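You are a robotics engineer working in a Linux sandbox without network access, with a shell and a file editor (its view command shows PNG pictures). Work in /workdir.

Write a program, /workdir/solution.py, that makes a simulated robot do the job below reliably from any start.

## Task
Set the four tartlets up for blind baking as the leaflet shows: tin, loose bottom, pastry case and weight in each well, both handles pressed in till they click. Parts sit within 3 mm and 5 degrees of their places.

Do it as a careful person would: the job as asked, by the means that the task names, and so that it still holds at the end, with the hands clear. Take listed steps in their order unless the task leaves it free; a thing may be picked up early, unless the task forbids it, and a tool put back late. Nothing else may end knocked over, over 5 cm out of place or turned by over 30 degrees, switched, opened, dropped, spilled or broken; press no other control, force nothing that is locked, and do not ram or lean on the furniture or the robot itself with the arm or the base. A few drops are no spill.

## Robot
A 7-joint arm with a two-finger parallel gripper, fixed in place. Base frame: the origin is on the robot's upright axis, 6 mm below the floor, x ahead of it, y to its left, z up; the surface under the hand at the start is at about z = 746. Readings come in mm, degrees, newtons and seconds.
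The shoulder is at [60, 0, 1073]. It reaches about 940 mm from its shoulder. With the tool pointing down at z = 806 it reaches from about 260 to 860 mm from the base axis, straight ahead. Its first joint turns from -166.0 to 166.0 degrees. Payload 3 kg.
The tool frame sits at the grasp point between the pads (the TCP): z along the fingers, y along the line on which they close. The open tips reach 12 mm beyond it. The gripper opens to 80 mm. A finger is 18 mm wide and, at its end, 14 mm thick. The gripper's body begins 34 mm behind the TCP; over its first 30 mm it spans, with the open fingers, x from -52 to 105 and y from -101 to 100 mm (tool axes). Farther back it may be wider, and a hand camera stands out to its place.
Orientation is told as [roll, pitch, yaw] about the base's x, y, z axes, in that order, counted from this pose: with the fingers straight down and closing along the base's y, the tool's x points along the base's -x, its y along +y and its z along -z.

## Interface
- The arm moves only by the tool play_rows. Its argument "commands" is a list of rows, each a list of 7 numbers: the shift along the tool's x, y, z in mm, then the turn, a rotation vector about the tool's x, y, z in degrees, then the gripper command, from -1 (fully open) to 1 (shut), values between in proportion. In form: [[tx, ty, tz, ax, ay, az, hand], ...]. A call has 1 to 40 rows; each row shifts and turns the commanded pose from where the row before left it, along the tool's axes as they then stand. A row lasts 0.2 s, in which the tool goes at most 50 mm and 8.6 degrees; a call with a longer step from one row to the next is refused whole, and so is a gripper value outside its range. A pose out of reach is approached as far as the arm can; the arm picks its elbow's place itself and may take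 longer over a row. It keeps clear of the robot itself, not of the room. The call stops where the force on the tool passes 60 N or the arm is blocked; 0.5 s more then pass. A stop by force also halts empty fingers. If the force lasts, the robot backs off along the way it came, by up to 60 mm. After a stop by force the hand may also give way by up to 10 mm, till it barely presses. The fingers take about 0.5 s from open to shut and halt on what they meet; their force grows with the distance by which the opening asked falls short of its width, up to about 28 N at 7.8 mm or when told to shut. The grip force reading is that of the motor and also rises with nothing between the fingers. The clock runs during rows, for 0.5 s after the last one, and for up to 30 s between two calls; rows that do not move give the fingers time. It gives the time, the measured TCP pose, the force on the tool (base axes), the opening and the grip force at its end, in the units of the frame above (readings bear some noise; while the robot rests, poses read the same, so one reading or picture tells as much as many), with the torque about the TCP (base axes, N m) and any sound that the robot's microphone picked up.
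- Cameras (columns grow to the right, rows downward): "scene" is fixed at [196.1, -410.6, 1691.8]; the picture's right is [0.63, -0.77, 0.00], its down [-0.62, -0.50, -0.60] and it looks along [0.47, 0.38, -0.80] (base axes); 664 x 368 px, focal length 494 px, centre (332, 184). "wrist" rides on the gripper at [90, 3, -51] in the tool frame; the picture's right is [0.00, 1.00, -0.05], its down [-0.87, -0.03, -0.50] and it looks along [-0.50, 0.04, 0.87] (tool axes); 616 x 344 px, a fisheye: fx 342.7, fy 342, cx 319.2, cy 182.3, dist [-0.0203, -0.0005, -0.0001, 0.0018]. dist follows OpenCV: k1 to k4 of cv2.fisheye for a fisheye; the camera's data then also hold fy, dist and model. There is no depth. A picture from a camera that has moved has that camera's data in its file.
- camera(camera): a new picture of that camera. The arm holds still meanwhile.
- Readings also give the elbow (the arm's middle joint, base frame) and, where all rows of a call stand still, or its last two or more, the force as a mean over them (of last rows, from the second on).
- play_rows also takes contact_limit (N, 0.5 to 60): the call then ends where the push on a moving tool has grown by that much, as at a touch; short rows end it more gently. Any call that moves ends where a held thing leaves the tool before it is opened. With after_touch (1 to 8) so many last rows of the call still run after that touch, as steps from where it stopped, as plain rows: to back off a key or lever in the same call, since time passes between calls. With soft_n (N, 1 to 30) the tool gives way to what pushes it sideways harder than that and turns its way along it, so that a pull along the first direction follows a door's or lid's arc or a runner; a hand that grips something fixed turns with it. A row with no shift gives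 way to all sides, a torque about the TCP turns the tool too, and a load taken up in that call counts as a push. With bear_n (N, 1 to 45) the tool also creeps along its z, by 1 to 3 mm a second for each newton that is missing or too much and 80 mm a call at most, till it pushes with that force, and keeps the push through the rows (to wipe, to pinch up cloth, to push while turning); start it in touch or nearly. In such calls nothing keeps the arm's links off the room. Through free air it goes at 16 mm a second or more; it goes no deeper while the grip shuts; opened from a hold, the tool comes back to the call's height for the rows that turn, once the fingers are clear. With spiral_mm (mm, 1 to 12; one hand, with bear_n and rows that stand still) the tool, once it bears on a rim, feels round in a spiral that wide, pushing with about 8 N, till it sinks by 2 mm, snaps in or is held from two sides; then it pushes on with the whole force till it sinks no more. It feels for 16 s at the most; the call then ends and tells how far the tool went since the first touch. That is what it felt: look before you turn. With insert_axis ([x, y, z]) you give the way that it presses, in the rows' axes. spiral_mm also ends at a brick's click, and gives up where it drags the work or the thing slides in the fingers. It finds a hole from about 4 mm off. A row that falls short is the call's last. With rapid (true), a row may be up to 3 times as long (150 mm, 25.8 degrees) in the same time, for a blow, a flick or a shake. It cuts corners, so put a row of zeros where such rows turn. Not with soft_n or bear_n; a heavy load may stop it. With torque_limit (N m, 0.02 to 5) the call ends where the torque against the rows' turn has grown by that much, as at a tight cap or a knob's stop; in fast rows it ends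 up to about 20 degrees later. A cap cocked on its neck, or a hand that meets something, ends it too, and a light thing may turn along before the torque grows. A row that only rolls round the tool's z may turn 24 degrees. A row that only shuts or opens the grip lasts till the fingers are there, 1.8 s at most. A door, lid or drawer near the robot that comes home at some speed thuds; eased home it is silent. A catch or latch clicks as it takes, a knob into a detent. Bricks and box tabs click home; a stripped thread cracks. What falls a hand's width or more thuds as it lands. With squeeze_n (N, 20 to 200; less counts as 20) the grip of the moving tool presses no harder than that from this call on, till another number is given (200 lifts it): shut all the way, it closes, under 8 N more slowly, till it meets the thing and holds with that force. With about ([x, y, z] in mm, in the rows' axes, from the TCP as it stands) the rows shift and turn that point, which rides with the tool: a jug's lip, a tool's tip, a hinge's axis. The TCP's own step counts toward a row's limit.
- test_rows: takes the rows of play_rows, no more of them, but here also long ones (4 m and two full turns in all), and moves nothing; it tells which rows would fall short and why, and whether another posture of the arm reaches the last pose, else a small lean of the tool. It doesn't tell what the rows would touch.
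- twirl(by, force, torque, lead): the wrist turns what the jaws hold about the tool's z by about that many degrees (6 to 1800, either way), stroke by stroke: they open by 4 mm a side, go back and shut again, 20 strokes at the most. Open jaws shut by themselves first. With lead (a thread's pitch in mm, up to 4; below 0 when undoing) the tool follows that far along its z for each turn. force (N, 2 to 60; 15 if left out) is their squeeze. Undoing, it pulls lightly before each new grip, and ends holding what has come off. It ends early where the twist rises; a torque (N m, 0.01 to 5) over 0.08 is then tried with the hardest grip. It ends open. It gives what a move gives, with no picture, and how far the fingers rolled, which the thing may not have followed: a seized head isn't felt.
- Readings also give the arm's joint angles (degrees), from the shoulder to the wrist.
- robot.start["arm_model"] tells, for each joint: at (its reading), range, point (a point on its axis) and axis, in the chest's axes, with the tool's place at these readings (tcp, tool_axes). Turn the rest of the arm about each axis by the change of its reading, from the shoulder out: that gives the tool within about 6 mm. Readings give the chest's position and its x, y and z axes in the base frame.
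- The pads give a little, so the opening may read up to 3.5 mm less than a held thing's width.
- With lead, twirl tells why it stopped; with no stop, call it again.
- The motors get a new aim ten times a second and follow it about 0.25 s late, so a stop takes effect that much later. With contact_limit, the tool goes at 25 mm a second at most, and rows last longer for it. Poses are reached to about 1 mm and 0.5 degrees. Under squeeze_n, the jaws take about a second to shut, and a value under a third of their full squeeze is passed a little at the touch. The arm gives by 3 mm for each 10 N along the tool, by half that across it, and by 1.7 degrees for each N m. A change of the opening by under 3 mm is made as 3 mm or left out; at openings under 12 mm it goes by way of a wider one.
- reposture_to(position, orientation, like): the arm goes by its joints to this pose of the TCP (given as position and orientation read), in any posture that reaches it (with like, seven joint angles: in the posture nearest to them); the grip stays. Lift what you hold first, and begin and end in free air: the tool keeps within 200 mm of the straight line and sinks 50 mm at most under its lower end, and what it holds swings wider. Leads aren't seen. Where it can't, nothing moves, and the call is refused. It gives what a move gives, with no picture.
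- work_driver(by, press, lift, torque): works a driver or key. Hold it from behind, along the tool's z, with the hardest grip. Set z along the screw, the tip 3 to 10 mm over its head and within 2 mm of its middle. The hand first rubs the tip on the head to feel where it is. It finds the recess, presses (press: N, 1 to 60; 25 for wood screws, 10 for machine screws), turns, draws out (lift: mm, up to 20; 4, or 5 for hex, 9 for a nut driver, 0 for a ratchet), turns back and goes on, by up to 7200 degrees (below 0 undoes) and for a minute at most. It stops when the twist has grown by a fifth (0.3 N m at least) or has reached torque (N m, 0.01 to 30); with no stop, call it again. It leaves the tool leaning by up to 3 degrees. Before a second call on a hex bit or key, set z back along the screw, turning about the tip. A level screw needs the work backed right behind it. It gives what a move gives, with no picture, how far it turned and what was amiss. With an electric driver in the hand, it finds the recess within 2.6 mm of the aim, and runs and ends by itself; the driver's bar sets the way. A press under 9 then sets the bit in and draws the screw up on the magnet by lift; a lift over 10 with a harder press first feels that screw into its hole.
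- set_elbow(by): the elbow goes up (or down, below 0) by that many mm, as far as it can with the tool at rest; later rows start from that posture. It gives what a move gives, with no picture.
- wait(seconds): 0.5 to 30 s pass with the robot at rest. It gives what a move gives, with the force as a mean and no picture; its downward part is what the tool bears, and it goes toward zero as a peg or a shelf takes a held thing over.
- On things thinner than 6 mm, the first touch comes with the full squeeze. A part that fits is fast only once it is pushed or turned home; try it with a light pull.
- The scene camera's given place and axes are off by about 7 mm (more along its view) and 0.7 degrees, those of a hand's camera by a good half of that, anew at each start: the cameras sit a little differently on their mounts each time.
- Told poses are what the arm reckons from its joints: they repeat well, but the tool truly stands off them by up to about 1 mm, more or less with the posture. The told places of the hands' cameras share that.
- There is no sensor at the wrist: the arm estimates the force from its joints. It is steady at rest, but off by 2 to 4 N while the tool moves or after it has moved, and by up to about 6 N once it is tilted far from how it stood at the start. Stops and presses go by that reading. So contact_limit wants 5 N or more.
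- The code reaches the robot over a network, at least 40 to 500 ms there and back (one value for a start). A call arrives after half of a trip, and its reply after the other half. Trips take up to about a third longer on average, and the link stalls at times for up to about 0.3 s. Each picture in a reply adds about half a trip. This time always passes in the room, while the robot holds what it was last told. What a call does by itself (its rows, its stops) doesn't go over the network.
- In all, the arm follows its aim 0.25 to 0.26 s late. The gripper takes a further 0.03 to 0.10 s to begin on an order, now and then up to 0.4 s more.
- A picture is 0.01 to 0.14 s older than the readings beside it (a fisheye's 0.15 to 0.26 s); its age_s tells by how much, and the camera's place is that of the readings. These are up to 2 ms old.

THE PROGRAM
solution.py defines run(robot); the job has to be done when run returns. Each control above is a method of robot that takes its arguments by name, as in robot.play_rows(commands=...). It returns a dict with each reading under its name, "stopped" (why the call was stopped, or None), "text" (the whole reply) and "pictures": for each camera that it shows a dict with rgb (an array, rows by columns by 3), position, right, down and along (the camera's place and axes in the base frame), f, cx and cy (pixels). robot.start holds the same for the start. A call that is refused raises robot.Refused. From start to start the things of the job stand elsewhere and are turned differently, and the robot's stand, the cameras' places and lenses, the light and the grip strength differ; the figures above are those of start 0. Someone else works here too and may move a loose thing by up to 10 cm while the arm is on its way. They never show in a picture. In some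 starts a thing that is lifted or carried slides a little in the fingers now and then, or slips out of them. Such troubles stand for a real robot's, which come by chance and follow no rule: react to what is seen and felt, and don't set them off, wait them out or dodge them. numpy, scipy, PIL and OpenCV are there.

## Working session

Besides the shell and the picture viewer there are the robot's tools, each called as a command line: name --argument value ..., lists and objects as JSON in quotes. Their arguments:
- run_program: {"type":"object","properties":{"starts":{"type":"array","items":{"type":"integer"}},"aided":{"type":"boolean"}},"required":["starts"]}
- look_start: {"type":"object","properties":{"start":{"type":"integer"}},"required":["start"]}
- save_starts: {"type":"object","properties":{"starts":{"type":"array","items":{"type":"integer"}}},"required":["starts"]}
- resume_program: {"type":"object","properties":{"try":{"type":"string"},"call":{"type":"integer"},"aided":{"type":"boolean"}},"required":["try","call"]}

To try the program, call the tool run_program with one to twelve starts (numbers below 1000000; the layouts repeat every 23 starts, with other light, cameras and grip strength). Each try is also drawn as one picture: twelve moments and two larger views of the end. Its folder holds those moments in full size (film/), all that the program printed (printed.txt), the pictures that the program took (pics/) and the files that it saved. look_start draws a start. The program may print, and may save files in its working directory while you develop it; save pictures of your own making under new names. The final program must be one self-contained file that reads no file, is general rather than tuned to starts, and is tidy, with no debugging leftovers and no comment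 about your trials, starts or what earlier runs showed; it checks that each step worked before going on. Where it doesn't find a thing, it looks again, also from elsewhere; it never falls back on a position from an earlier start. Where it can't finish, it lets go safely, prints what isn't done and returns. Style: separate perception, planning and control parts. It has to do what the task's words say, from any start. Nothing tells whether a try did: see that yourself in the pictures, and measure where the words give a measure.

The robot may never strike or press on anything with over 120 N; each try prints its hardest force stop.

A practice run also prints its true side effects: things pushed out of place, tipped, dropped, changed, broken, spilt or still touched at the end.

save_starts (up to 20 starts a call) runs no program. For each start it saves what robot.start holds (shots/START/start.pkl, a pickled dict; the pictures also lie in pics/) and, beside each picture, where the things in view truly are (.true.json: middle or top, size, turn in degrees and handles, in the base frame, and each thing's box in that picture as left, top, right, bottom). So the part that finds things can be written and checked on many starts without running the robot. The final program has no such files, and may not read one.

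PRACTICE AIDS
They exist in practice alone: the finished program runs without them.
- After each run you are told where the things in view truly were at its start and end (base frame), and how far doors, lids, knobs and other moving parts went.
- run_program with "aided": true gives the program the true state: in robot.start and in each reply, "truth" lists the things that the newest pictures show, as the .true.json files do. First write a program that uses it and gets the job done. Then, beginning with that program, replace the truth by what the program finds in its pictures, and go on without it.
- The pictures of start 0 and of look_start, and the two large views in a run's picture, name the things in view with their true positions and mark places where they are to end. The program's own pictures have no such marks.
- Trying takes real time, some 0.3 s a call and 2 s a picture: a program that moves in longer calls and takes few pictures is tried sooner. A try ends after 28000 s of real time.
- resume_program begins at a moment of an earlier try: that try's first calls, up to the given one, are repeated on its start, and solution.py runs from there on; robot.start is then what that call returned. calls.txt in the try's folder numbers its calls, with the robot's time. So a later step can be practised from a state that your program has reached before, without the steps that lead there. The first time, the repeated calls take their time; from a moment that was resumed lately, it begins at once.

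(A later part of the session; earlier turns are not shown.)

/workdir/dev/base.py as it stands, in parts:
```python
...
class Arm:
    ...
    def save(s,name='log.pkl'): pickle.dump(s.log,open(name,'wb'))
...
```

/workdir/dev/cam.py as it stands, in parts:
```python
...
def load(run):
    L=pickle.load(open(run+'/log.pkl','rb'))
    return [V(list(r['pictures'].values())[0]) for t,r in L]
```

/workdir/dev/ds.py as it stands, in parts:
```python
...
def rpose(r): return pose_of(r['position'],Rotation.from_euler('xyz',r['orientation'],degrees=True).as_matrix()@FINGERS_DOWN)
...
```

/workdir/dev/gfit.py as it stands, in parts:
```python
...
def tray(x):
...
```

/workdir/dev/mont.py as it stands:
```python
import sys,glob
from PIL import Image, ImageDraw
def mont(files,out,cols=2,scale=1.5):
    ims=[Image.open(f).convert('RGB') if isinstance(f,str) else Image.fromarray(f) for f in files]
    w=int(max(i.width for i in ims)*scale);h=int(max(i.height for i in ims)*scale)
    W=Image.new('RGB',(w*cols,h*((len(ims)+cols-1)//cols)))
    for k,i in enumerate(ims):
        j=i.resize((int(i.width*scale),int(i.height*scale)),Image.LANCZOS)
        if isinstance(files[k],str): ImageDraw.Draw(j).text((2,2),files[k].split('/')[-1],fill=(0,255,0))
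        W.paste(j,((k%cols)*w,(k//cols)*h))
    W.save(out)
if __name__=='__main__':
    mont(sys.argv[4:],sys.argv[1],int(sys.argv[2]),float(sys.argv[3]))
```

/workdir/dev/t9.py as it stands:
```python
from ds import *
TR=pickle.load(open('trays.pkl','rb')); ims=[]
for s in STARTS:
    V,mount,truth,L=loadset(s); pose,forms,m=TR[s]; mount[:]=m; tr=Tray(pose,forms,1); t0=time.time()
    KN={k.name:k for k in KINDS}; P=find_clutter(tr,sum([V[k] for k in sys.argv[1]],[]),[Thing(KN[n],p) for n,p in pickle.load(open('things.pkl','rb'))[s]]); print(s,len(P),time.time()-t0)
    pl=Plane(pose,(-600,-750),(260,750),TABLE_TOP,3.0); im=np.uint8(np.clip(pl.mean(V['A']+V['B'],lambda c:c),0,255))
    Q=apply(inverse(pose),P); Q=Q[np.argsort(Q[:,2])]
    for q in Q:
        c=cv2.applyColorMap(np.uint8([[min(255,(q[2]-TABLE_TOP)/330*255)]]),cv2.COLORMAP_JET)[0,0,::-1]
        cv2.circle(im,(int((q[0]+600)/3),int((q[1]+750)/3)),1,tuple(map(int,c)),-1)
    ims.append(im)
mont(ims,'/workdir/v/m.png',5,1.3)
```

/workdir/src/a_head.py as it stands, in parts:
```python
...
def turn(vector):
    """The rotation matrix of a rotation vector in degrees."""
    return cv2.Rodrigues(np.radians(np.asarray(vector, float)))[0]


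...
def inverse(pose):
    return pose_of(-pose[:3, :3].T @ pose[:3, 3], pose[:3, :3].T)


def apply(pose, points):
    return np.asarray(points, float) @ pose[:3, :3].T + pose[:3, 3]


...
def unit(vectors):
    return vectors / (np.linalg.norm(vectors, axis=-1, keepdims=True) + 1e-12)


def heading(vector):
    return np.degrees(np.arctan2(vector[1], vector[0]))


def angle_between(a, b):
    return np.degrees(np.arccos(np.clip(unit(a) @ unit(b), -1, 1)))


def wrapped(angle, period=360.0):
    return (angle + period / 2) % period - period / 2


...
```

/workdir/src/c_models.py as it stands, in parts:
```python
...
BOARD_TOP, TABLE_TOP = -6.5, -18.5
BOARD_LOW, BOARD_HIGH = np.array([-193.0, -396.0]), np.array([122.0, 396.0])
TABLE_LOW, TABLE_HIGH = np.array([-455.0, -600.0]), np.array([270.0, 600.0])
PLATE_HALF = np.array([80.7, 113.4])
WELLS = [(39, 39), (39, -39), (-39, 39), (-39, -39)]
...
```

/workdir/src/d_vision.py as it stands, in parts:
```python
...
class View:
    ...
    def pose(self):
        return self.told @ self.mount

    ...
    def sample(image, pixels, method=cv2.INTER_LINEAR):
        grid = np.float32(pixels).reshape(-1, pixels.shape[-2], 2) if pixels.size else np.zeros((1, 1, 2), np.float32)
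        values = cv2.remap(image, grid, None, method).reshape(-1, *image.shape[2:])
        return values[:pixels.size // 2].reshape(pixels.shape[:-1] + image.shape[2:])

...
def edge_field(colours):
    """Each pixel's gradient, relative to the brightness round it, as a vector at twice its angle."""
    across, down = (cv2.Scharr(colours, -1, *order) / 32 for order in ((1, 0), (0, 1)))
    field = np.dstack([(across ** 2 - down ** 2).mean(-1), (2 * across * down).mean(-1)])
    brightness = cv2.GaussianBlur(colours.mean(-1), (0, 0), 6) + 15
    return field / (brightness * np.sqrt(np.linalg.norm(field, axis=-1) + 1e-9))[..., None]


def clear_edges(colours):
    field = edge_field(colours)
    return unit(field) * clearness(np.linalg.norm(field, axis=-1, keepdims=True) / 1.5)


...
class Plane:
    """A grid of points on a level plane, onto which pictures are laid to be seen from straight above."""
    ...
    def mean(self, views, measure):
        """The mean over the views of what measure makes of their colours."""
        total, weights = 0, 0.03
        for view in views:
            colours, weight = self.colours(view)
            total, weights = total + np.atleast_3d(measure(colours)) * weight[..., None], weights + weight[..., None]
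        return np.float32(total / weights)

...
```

View /workdir/v/m.png

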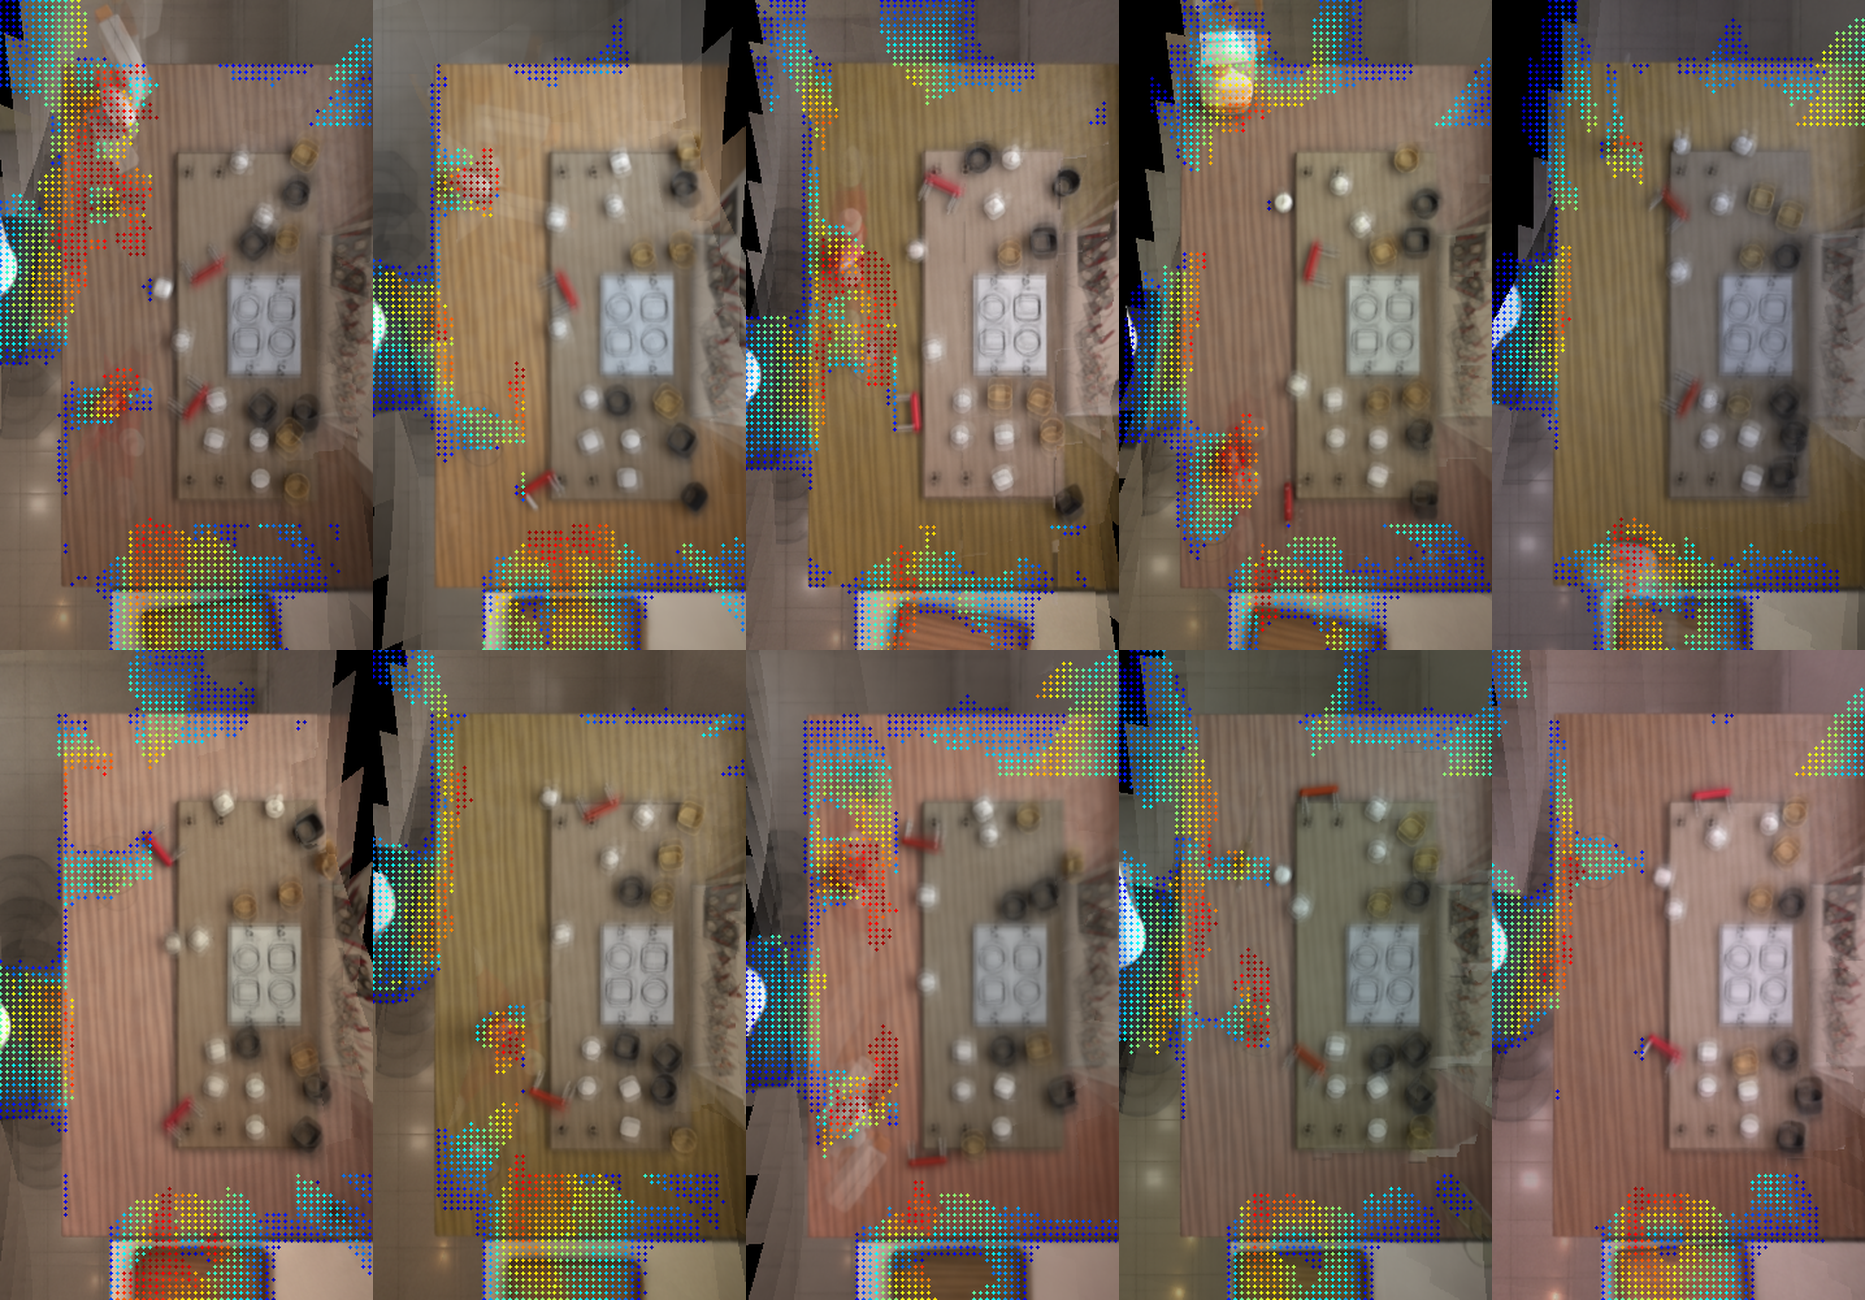

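```bash
cd /workdir && cat > src/f_clutter.py <<'E'


def find_clutter(tray, views, parts):
    """Points on whatever else stands on the table: the places that no view shows to be empty.

    A place is empty where plain table top is seen through it. Other backgrounds tell nothing.
    """
    plane = Plane(tray.pose, TABLE_LOW + 15, TABLE_HIGH - 15, TABLE_TOP, 2.0)
    x, y = plane.local[..., 0], plane.local[..., 1]
    bare = (x < BOARD_LOW[0] - 20) | (np.abs(y) > BOARD_HIGH[1] + 20)
    grid = np.stack(np.meshgrid(x[0, ::7], y[::7, 0], TABLE_TOP + np.arange(15, 310, 14), indexing="ij"), -1)
    shown, empty = np.zeros(grid.shape[:3]), np.zeros(grid.shape[:3])
    part_points = apply(inverse(tray.pose), np.vstack([part.cloud for part in parts] + [tray.pose[:3, 3]]))
    for view in views:
        eye = apply(inverse(tray.pose), view.eye)
        part_cells, cells = (((eye + (points - eye) * (TABLE_TOP - eye[2]) / np.minimum(points[..., 2:] - eye[2], -1)
                               - plane.local[0, 0])[..., :2] / plane.cell) for points in (part_points, grid))
        colours, weight = plane.colours(view)
        telling = np.uint8(bare & (weight > 0.03))
        for cell in np.int32(part_cells[::5]):
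            cv2.circle(telling, cell, 8, 0, -1)
        edges = np.uint8(np.linalg.norm(clear_edges(colours), axis=-1) > 0.36) * telling
        _, labels, stats, _ = cv2.connectedComponentsWithStats(edges)
        plain = (stats[labels, cv2.CC_STAT_AREA] < 15) | (edges == 0)
        covered = cv2.distanceTransform(np.uint8(plain), cv2.DIST_L2, 5) < 32
        covered = cv2.distanceTransform(np.uint8(covered), cv2.DIST_L2, 5) > 26
        shown += view.sample(telling, cells, cv2.INTER_NEAREST)
        empty += view.sample(telling * ~covered, cells, cv2.INTER_NEAREST)
    filled = empty <= 0.25 * shown
    feet = (filled & (shown >= 2))[..., :3].all(-1)
    filled[..., 0] = feet
    for level in range(1, filled.shape[2]):
        filled[..., level] &= ndimage.binary_dilation(filled[..., level - 1] & feet, np.ones((3, 3)))
    return apply(tray.pose, grid[filled & ~ndimage.binary_erosion(filled)])
E
sed -i 's/^PLATE_HALF = /TABLE_LOW, TABLE_HIGH = np.array([-455.0, -600.0]), np.array([270.0, 600.0])\nPLATE_HALF = /' src/c_models.py
cd dev && sed -i "s/P=find_clutter(tr,sum(\[V\[k\] for k in sys.argv\[1\]\],\[\]))/KN={k.name:k for k in KINDS}; P=find_clutter(tr,sum([V[k] for k in sys.argv[1]],[]),[Thing(KN[n],p) for n,p in pickle.load(open('things.pkl','rb'))[s]])/" t9.py && python3 t9.py ABC
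```

```text
69 1157 0.7535727024078369
72 594 0.7115345001220703
73 953 0.6848864555358887
77 1360 0.740523099899292
80 841 0.7180957794189453
81 569 0.7128491401672363
85 627 0.7565791606903076
87 1305 0.7342796325683594
89 317 0.7225656509399414
91 190 0.7183270454406738
```

View /workdir/v/m.png

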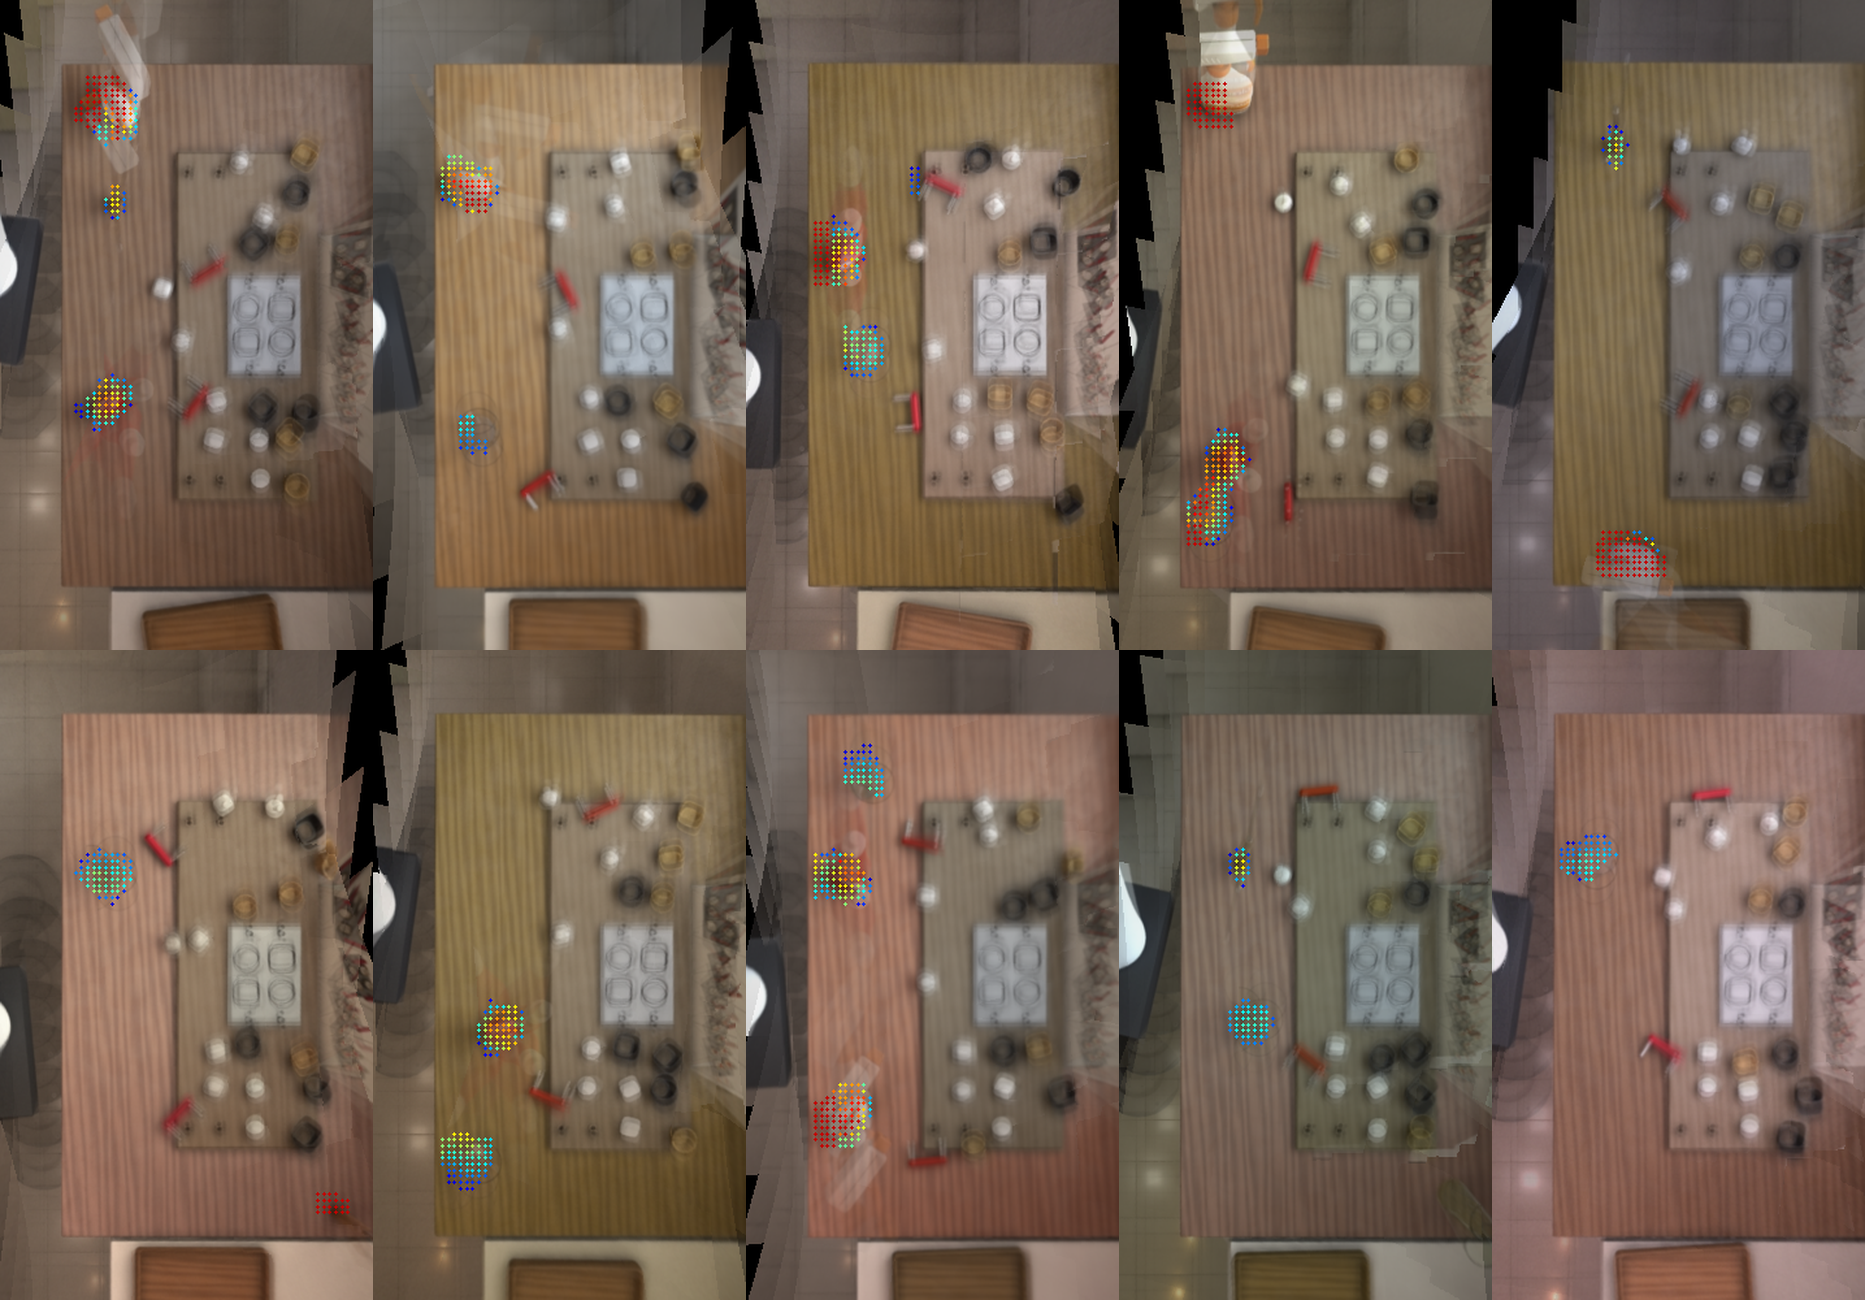

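```bash
cd /workdir && python3 - <<'E'
s=open('src/f_clutter.py').read()
s=s.replace('''        edges = np.uint8(np.linalg.norm(clear_edges(colours), axis=-1) > 0.36) * telling
''','''        strength = np.linalg.norm(edge_field(colours), axis=-1)
        grain = np.median(strength[weight >= min(0.03, weight.max())])
        edges = (strength > 0.012 + 2.5 * grain) * telling
''').replace('< 15) | (edges == 0)','< 20) | (edges == 0)')
s=s.replace('''    filled = empty <= 0.25 * shown
    feet = (filled & (shown >= 2))[..., :3].all(-1)
''','''    filled = empty <= 0.25 * shown
    feet = (filled & (shown >= 2))[..., :3].all(-1)
    filled |= grid[..., 2] < TABLE_TOP + 120
''')
open('src/f_clutter.py','w').write(s)
E
cd dev && python3 t9.py ABN >/dev/null && python3 -c "
from PIL import Image
i=Image.open('/workdir/v/m.png');i.resize((i.width*3//4,i.height*3//4),Image.LANCZOS).save('/workdir/v/m.png')"
```

```text
(no output)
```

View /workdir/v/m.png

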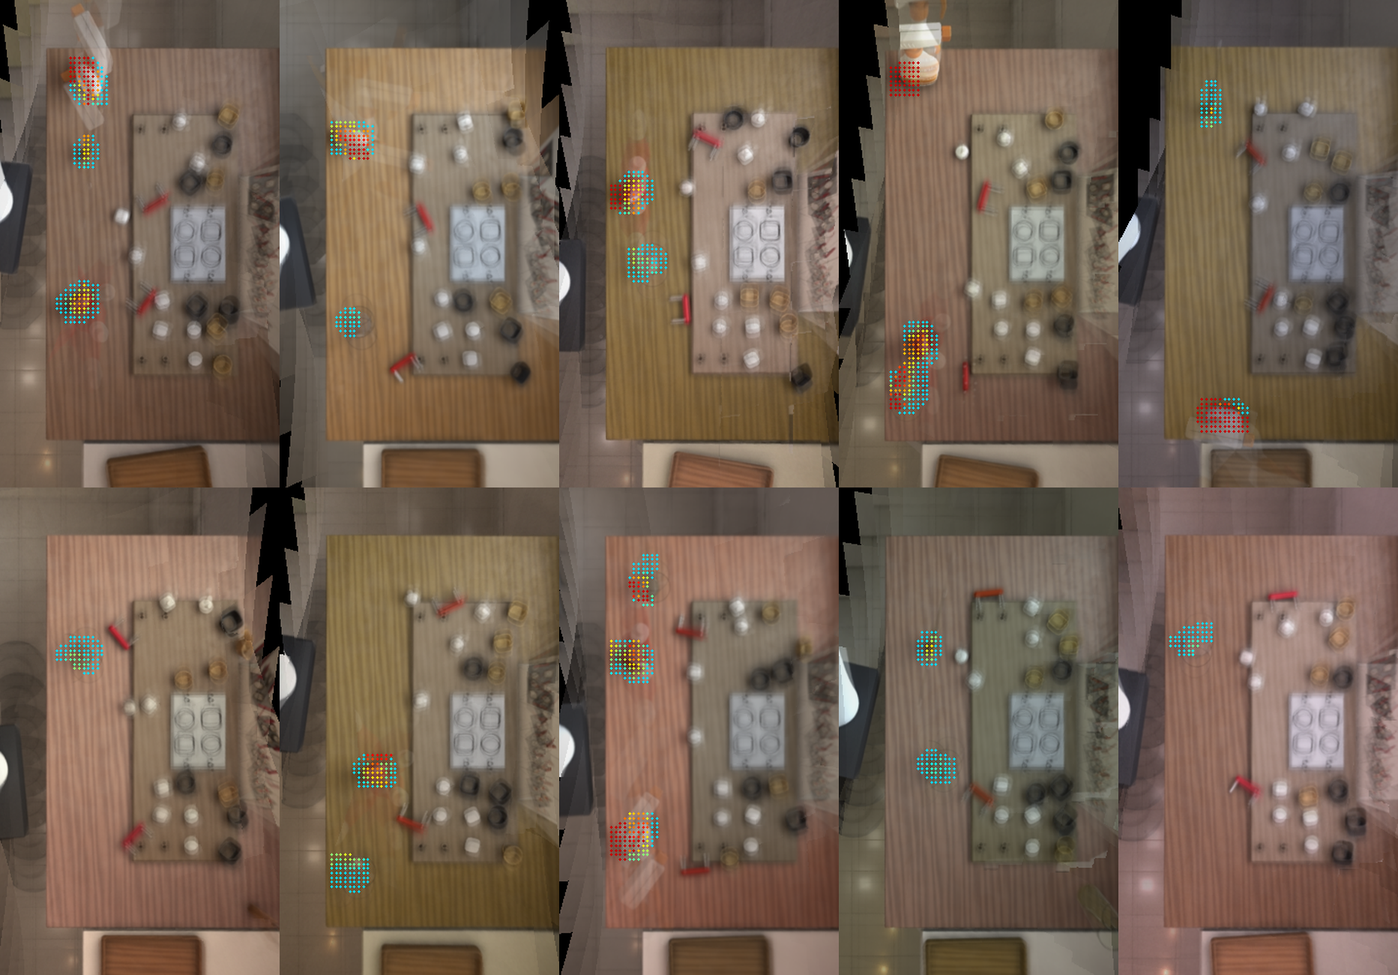

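```bash
cd /workdir && python3 - <<'E'
s=open('src/f_clutter.py').read()
s=s.replace('''    filled |= grid[..., 2] < TABLE_TOP + 120
''','''    labels, _ = ndimage.label(feet)
    slender = np.bincount(labels.ravel())[labels] < 14
    filled |= grid[..., 2] < TABLE_TOP + np.where(slender, 215, 125)[..., None]
''').replace('''Other backgrounds tell nothing.
''','''Other backgrounds tell nothing. Glass and thin
    rods hardly show, so whatever has a foot is given a least height.
''')
open('src/f_clutter.py','w').write(s)
E
cat > src/g_arm.py <<'E'


# ======================================================================================================
# Planning
# ======================================================================================================

BLOCKED = 1000.0


def shortage(room, least, ample):
    """The cost of having only so much room: 0 where it is ample, 1 at the least, BLOCKED below that."""
    return BLOCKED + least - room if room < least else max(0.0, (ample - room) / (ample - least)) ** 2


class ArmModel:
    """Tells where the arm's links lie for a pose of the tool, with the elbow up."""

    def __init__(self, start):
        model = start["arm_model"]
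        points, axes = np.array(model["point"]), np.array(model["axis"])
        to_tool = model["tcp"] - points[5]
        self.shoulder = start["chest position"] + points[1]
        self.upper_arm, self.forearm = np.linalg.norm(points[[3, 4]] - points[[1, 3]], axis=1)
        self.hand_length, self.wrist_offset = to_tool @ axes[6], np.linalg.norm(np.cross(to_tool, axes[6]))
        self.crook = angle_between(points[4] - points[3], axes[4])
        self.roll_middle, self.roll_play = np.mean(model["range"][6]), np.ptp(model["range"][6]) / 2

    def posture(self, tool):
        """The links as (start, end, radius), and a cost that grows as the arm nears its limits."""
        along = tool[:3, 2]
        knuckle = tool[:3, 3] - self.hand_length * along
        forward = unit(knuckle - self.shoulder - 200 * Z)
        for _ in range(5):
            offset = unit(forward - (forward @ along) * along)
            wrist = knuckle - self.wrist_offset * offset
            span, line = np.linalg.norm(wrist - self.shoulder), unit(wrist - self.shoulder)
            hinge = unit(np.array([-line[1], line[0], 0]))
            cosine = (self.upper_arm ** 2 + span ** 2 - self.forearm ** 2) / (2 * self.upper_arm * span)
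            elbow = self.shoulder + self.upper_arm * turn(-np.degrees(np.arccos(np.clip(cosine, -1, 1))) * hinge) @ line
            forward = turn(self.crook * hinge) @ unit(wrist - elbow)
        roll = wrapped(heading([-offset @ tool[:3, 0], offset @ tool[:3, 1]]) - self.roll_middle)
        cost = (3 * shortage(self.upper_arm + self.forearm - span, 4, 20)
                + 3 * shortage(angle_between(forward, along), 12, 30) + shortage(self.roll_play - abs(roll), 8, 25))
        self.dbg=(span,angle_between(forward, along),roll+self.roll_middle,elbow)
        links = [(self.shoulder, elbow, 70), (elbow, wrist, 65), (wrist, knuckle, 70),
                 (knuckle + 90 * along, knuckle - 40 * along, 55)]
        return links, cost
E
cd dev && cat > t10.py <<'E'
from ds import *
for s in (69,81):
    L=pickle.load(open(f'/workdir/runs/007_start{s}/log.pkl','rb')); M=ArmModel(L[0][1])
    for t,r in L[2:][::(1 if s==69 else 3)]:
        p=r['pose']; c=M.posture(rpose(p))[1]; d=M.dbg
        print(t,np.array(p['joint angles']).round(0),'span %.0f bend %.0f roll %.0f'%d[:3],(p['elbow']-d[3]).round(0),'%.1f'%c)
E
python3 t10.py
```

```text
A [39. 10. 14. 95. 13. 88. 51.] span 597 bend 88 roll 50 [ 7. -7. -1.] 0.0
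A [ 32. -11.   8. 119.  14.  88.  37.] span 500 bend 87 roll 38 [-6.  6. -0.] 0.0
A [ 27. -26.  -4. 132.   7.  92.  23.] span 438 bend 92 roll 22 [ 4. -9. -1.] 0.0
A [ 19. -33. -16. 137.  -6.  95.   8.] span 416 bend 95 roll -0 [  3. -56.  -5.] 0.0
A [ 13. -30. -30. 131. -18.  95.  -9.] span 439 bend 92 roll -22 [-28. -85. -11.] 0.0
A [  9. -15. -44. 118. -21.  91. -30.] span 502 bend 88 roll -38 [-35. -46.  -6.] 0.0
A [ -3.  16. -55.  95.  -4.  87. -58.] span 597 bend 88 roll -49 [43. 31. -6.] 0.0
B [-26.  58. -38.  23.  18. 118. -46.] span 718 bend 113 roll -39 [  7.  -9. -27.] 3009.4
B [ 17.  22. -45.  86.   6.  96. -29.] span 626 bend 96 roll -19 [22. 53. -8.] 0.0
B [ 32.  12. -36.  96.   5.  94.  -4.] span 592 bend 94 roll -0 [ 1. 29. -2.] 0.0
B [ 43.  19. -28.  86.  14.  97.  14.] span 625 bend 96 roll 19 [-10.  31.  -3.] 0.0
B [ 43.  50. -20.  35.  26. 113.  34.] span 717 bend 111 roll 38 [-4. 10. -5.] 3003.9
C [ 35.  39. -17.  57.  32. 131.  28.] span 693 bend 128 roll 33 [-7. 20. -4.] 0.0
C [ 29.  24. -25.  82.  14. 126.   4.] span 637 bend 125 roll 11 [-4. 33. -3.] 0.0
C [ 16.  25. -32.  82.  -2. 124. -20.] span 638 bend 125 roll -11 [ 9. 44. -5.] 0.0
C [ -5.  43. -37.  58.  -8. 125. -45.] span 695 bend 129 roll -33 [22. 42. -8.] 0.0
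T [  8.  63. -18.  44.  20. 109.   6.] span 710 bend 108 roll 11 [ 0. 18. -5.] 1.3
T [ 45.  28. -41. 113.  25.  48.  91.] span 524 bend 44 roll 108 [ -9.  85. -15.] 0.6
T [ 57.  45. -47.  95.  10.  64. 112.] span 600 bend 67 roll 133 [-39. 108. -31.] 1021.7
T [ 25.  24. -22. 117.  14.  41.   5.] span 507 bend 40 roll 14 [-3. 44. -3.] 0.0
T [ -11.   22.   -2.  116.   35.   49. -116.] span 516 bend 48 roll -116 [-0.  3. -0.] 0.0
T [ 22.  27. -14. 105. -15.  56. -60.] span 561 bend 58 roll -55 [-5. 27. -1.] 0.0
N [ 40.  37. -13.  87.  18.  70.  31.] span 623 bend 68 roll 36 [-13.  23.  -2.] 0.0
N [ 34.  58. -15.  52.  13.  72.  32.] span 702 bend 71 roll 37 [-9. 18. -2.] 0.1
N [ 36.  37. -19.  91.  14.  54.  23.] span 609 bend 54 roll 31 [-15.  40.  -5.] 0.0
N [ 12.  23. -28. 116.  16.  45. -15.] span 514 bend 44 roll -5 [13. 49. -6.] 0.0
N [ -0.  31. -28. 104.  18.  50. -26.] span 563 bend 48 roll -15 [25. 54. -8.] 0.0
N [  9.  13. -36. 128.   4.  56. -20.] span 461 bend 56 roll -13 [18. 35. -3.] 0.0
N [ 21.   7. -26. 133.   5.  55.   2.] span 434 bend 55 roll 5 [ 1. 17. -1.] 0.0
A [38. 10. 15. 95. 13. 87. 51.] span 596 bend 88 roll 49 [ 8. -7. -0.] 0.0
A [ 17. -33. -14. 137.  -5.  95.   7.] span 416 bend 95 roll -0 [  2. -50.  -3.] 0.0
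A [ -4.  15. -54.  95.  -4.  87. -58.] span 598 bend 88 roll -50 [42. 31. -5.] 0.0
B [ 25.  11. -27.  96.   4.  94.  -3.] span 592 bend 94 roll -0 [ 0. 20. -1.] 0.0
C [ 32.  39. -11.  57.  30. 130.  30.] span 694 bend 128 roll 33 [-5. 13. -2.] 0.0
C [ -9.  42. -29.  57. -12. 125. -42.] span 696 bend 129 roll -34 [18. 33. -5.] 0.0
T [ 53.  28. -44. 119. -10.  42. 104.] span 509 bend 48 roll 120 [-19.  90. -14.] 1009.3
T [  5.  22.  -4. 114. -28.  43. -74.] span 524 bend 44 roll -73 [-1.  7. -0.] 0.0
N [ 18.  22.  -4. 114.   2.  42.   6.] span 523 bend 42 roll 8 [-2.  8.  0.] 0.0
N [-18.  32. -18.  98.   2.  60. -41.] span 587 bend 61 roll -34 [21. 31. -3.] 0.0
```

```bash
cd /workdir && sed -i '/self.dbg=/d; s/- span, 4, 20)/- span, 3, 20)/' src/g_arm.py; cat dev/e2.py | cut -c1-220; cat runs/005_start1/out.txt runs/005_start1/printed.txt 2>/dev/null | grep -E "grip|STOP|==" | cut -c1-110 | head -60; tail -n 22 dev/e3.py | cut -c1-200; cat runs/006_start1/out.txt | tail -n 22 | cut -c1-200
```

```text
def run(robot):
    a=Arm(robot)
    a.go([407,216,1100],toolR()); a.go([620,76,1000],toolR())
    C=np.array([724.9,76.,761]); ty=4.0; Rt=Rot.from_euler('z',ty,degrees=True).as_matrix()
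    W=lambda sx,sy:C+Rt@[39*sx,39*sy,0]
    def up(z=860): a.go([a.p[0],a.p[1],z])
    def tr(r,name,p):
        t=min((t for t in r['truth'] if t['name']==name),key=lambda t:np.linalg.norm(np.array(t['centre'])-p)); print('TRUTH',t)
    def pp(name,xy,yaw,zg,wopen,wgrip,w,yaw2,zr,wrel):
        print('==',name)
        a.go([*xy,860],toolR(yaw),hand=1-wopen/40); a.go([*xy,zg+35]); a.pic(tag=name+' pre'); a.go([*xy,zg],step=20); a.pic(tag=name+' at')
        a.grip(wgrip); up(); r=a.pic(tag=name+' held'); tr(r,name,a.p)
        a.go([w[0],w[1],860],toolR(yaw2)); a.go([w[0],w[1],zr+10]); a.go([w[0],w[1],zr],contact_limit=8); a.grip(wrel); print(a.last['text'].split('\n')[-1], [k for k in a.last if 'sound' in k or 'heard' in k])
        up(815); r=a.pic(tag=name+' placed'); tr(r,name,a.p); print('well',w); up()
    pp('square tartlet tin',[703,-114],-13,778,72,48,W(-1,1),4,785,64)
    pp('round tartlet tin',[675,267],30,778,72,48,W(-1,-1),4,785,63)
    pp('square tin bottom',[601,236],14,776,56,30,W(-1,1),4,794,47)
    pp('round tin bottom',[599,326],14,776,56,30,W(-1,-1),4,794,47)
    pp('square pastry case',[822,-84],15,782,66,50,W(-1,1),4,794,59)
    pp('round pastry case',[768,258],0,782,66,50,W(-1,-1),4,794,59)
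    pp('square pie weight',[602,-42],-31,787,40,0,W(-1,1),4,799,24)
    pp('round pie weight',[596,-183],0,787,40,0,W(-1,-1),4,799,24)
    a.go([620,76,1000],toolR())
    for y,p,r in [(0,-60,0),(0,-60,0)]:
        pass
    a.go([700,76,1150],toolR(0,-45)); a.go([760,76,1250],toolR(0,-90)); a.pic('scene',tag='hand'); a.log.append(('pose',a.last))
    for k in range(2):
        a.go(a.p,a.R@Rot.from_euler('z',-90,degrees=True).as_matrix()); a.pic('scene',tag='hand'); a.log.append(('pose',a.last))
    a.save()
== square tartlet tin
grip 48 -> 56.6 48.7 [-1.0, 2.4, 0.3] t 9.7
grip 64 -> 63.6 0.1 [-0.6, 1.3, 1.4] t 17.1
== round tartlet tin
grip 48 -> 56.3 49.6 [-3.0, 1.5, 2.0] t 25.4
grip 63 -> 63.3 0.0 [-2.0, 1.5, 0.4] t 32.6
== square tin bottom
grip 30 -> 39.5 52.1 [-1.2, 2.0, 1.4] t 41.4
grip 47 -> 47.3 0.1 [-2.7, -1.3, 0.3] t 48.6
== round tin bottom
grip 30 -> 38.9 49.1 [-2.6, 1.0, 2.6] t 57.3
grip 47 -> 47.0 0.1 [-2.5, 0.5, 1.2] t 65.2
== square pastry case
grip 50 -> 50.1 1.0 [-4.1, 0.7, 1.5] t 73.7
grip 59 -> 59.4 0.1 [-2.1, 1.1, -0.4] t 82.4
== round pastry case
STOP stopped in row 1: the held thing left the tool; the commanded pose is now the measured one
grip 50 -> 48.2 2.5 [-0.8, 1.4, 0.1] t 91.1
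grip 59 -> 59.4 0.2 [-2.0, -0.1, -0.1] t 99.8
== square pie weight
grip 0 -> 15.1 57.2 [-3.6, -0.2, -0.3] t 108.1
grip 24 -> 24.1 0.1 [-1.0, 1.0, -1.0] t 115.4
== round pie weight
grip 0 -> 15.4 56.8 [-2.0, 0.8, -0.1] t 124.2
grip 24 -> 24.4 0.1 [-1.1, 0.0, 1.4] t 131.3
    def leg(side,tilt,d=30,h=8):
        z=turn([tilt,0,0])@-Y; y=-X
        return pose_of([35*side,h,d],np.array([np.cross(y,z),y,z]).T)
    g=leg(-1,25); G=H@g; print(G)
    go(shifted(G,[0,0,60]),hand=.4); tr('preleg'); go(shifted(G,[0,0,8])); go(G,contact_limit=8); txt(); a.grip(0); go(shifted(G,[0,0,100])); tr('leg held')
    S=TR@pose_of([0,100,12.2]); G=S@g
    go(shifted(G,[0,0,100])); tr('turned'); go(shifted(G,[0,0,8])); tr('over'); a.pic('scene','over')
    e=np.array(a.last['position'])-a.p; G=shifted(G,[-e[0],-e[1],0])
    for d in (0,-3,-6,-9,-12):
        go(shifted(G,[0,0,d]),contact_limit=8); txt()
        if a.last['stopped']: break
    tr('in'); a.grip(24); tr('released')
    P=pose_of(a.p,a.R); go(P@pose_of([0,0,-35])); tr('back'); a.go(a.p+[0,0,70])
    G=pose_of(apply(S,[0,0,49]),toolR(3.96)); go(shifted(G,[0,0,60]),hand=0); tr('above')
    a.grip(0); go(shifted(G,[0,0,25])); go(shifted(G,[0,0,0]),contact_limit=6); txt(); tr('touch')
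    for k in range(8):
        a.go(a.p-[0,0,2],rest=2); txt()
        if a.last['wrist_force'][2]>45: break
    tr('pressed'); go(shifted(G,[0,0,50])); tr('after'); a.grip(40); go(shifted(G,[0,0,-8])); a.grip(0); 
    for k in range(2): a.go(a.p+[0,0,1],rest=2); txt()
    tr('pulled'); a.go(a.p-[0,0,2]); a.grip(40); go(shifted(G,[0,0,60])); tr('end')
    a.save()
TEXT ['position: [718.6, 174.5, 830.9]', 'wrist_force: [-7.6, -2.6, 18.8]', 'mean force: [-7.68, -2.75, 18.72]', 'torque: [0.12, 0.0, -0.03]']
go [718.4 174.  819.4] err [-0.3  0.2 10.5] [ 0.  -0.3 -0.1] t 59.5 F [-10.0, -2.5, 21.5] w 0.0 39.1
TEXT ['position: [718.1, 174.2, 829.9]', 'wrist_force: [-10.0, -2.5, 21.5]', 'mean force: [-10.07, -2.54, 21.47]', 'torque: [0.19, -0.06, -0.04]', 'heard: snap']
go [718.4 174.  817.4] err [-0.3  0.2 12.5] [ 0.  -0.2 -0.1] t 60.9 F [-13.9, -3.5, 25.6] w 0.0 39.4
TEXT ['position: [718.1, 174.2, 829.9]', 'wrist_force: [-13.9, -3.5, 25.6]', 'mean force: [-13.97, -3.45, 25.73]', 'torque: [0.19, -0.03, -0.05]']
go [718.4 174.  815.4] err [-0.2  0.3 14.5] [ 0.  -0.3 -0.1] t 62.3 F [-12.7, -4.1, 28.7] w 0.0 39.6
TEXT ['position: [718.2, 174.3, 829.9]', 'wrist_force: [-12.7, -4.1, 28.7]', 'mean force: [-12.82, -4.05, 28.66]', 'torque: [0.18, 0.03, -0.03]']
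TRUTH pressed [] [-1.0, 42.8, 18.2, 94.9, -17.7, 45.4, 21.3] [331.9, 21.1, 1252.0]
go [718.  175.8 873. ] err [-1.  -0.1 -0.5] [0. 0. 0.] t 63.8 F [-2.7, 1.6, 0.5] w 0.0 39.3
TRUTH after [] [-1.7, 38.1, 19.4, 95.9, -15.9, 48.7, 20.4] [317.1, 19.9, 1274.1]
grip 40 -> 40.0 0.1 [-2.5, 1.7, 0.6] t 65.3
go [718.  175.8 815. ] err [-0.7  0.8  0.6] [-0.1 -0.1  0. ] t 66.5 F [-1.1, 1.2, 1.5] w 40.0 0.1
grip 0 -> 15.1 57.5 [-1.7, 1.3, 1.7] t 67.6
go [718.  175.8 816. ] err [-1.   0.3 -1.5] [0. 0. 0.] t 69.1 F [-1.4, 1.4, 1.7] w 15.1 56.7
TEXT ['position: [717.0, 176.1, 814.5]', 'wrist_force: [-1.4, 1.4, 1.7]', 'mean force: [-1.22, 1.46, 1.7]', 'torque: [0.22, 0.0, 0.09]']
go [718.  175.8 817. ] err [-1.   0.3 -2.5] [0. 0. 0.] t 70.5 F [-1.4, 1.4, -1.3] w 15.1 57.1
TEXT ['position: [717.0, 176.1, 814.5]', 'wrist_force: [-1.4, 1.4, -1.3]', 'mean force: [-1.2, 1.47, -1.08]', 'torque: [0.21, -0.01, 0.08]']
TRUTH pulled [] [-0.2, 44.0, 17.3, 95.1, -17.5, 43.6, 21.3] [336.1, 24.2, 1246.1]
go [718.  175.8 815. ] err [-1.   0.3 -0.5] [0. 0. 0.] t 71.8 F [-2.8, 1.1, 1.8] w 15.1 57.3
grip 40 -> 40.0 0.2 [-1.8, 1.6, 1.8] t 73.0
go [718.  175.8 883. ] err [-0.8  0.4 -0.4] [0. 0. 0.] t 74.1 F [-3.7, 1.4, -0.1] w 40.0 0.1
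TRUTH end [] [-1.3, 37.1, 19.0, 95.9, -15.0, 49.6, 19.9] [313.0, 21.2, 1278.1]
```

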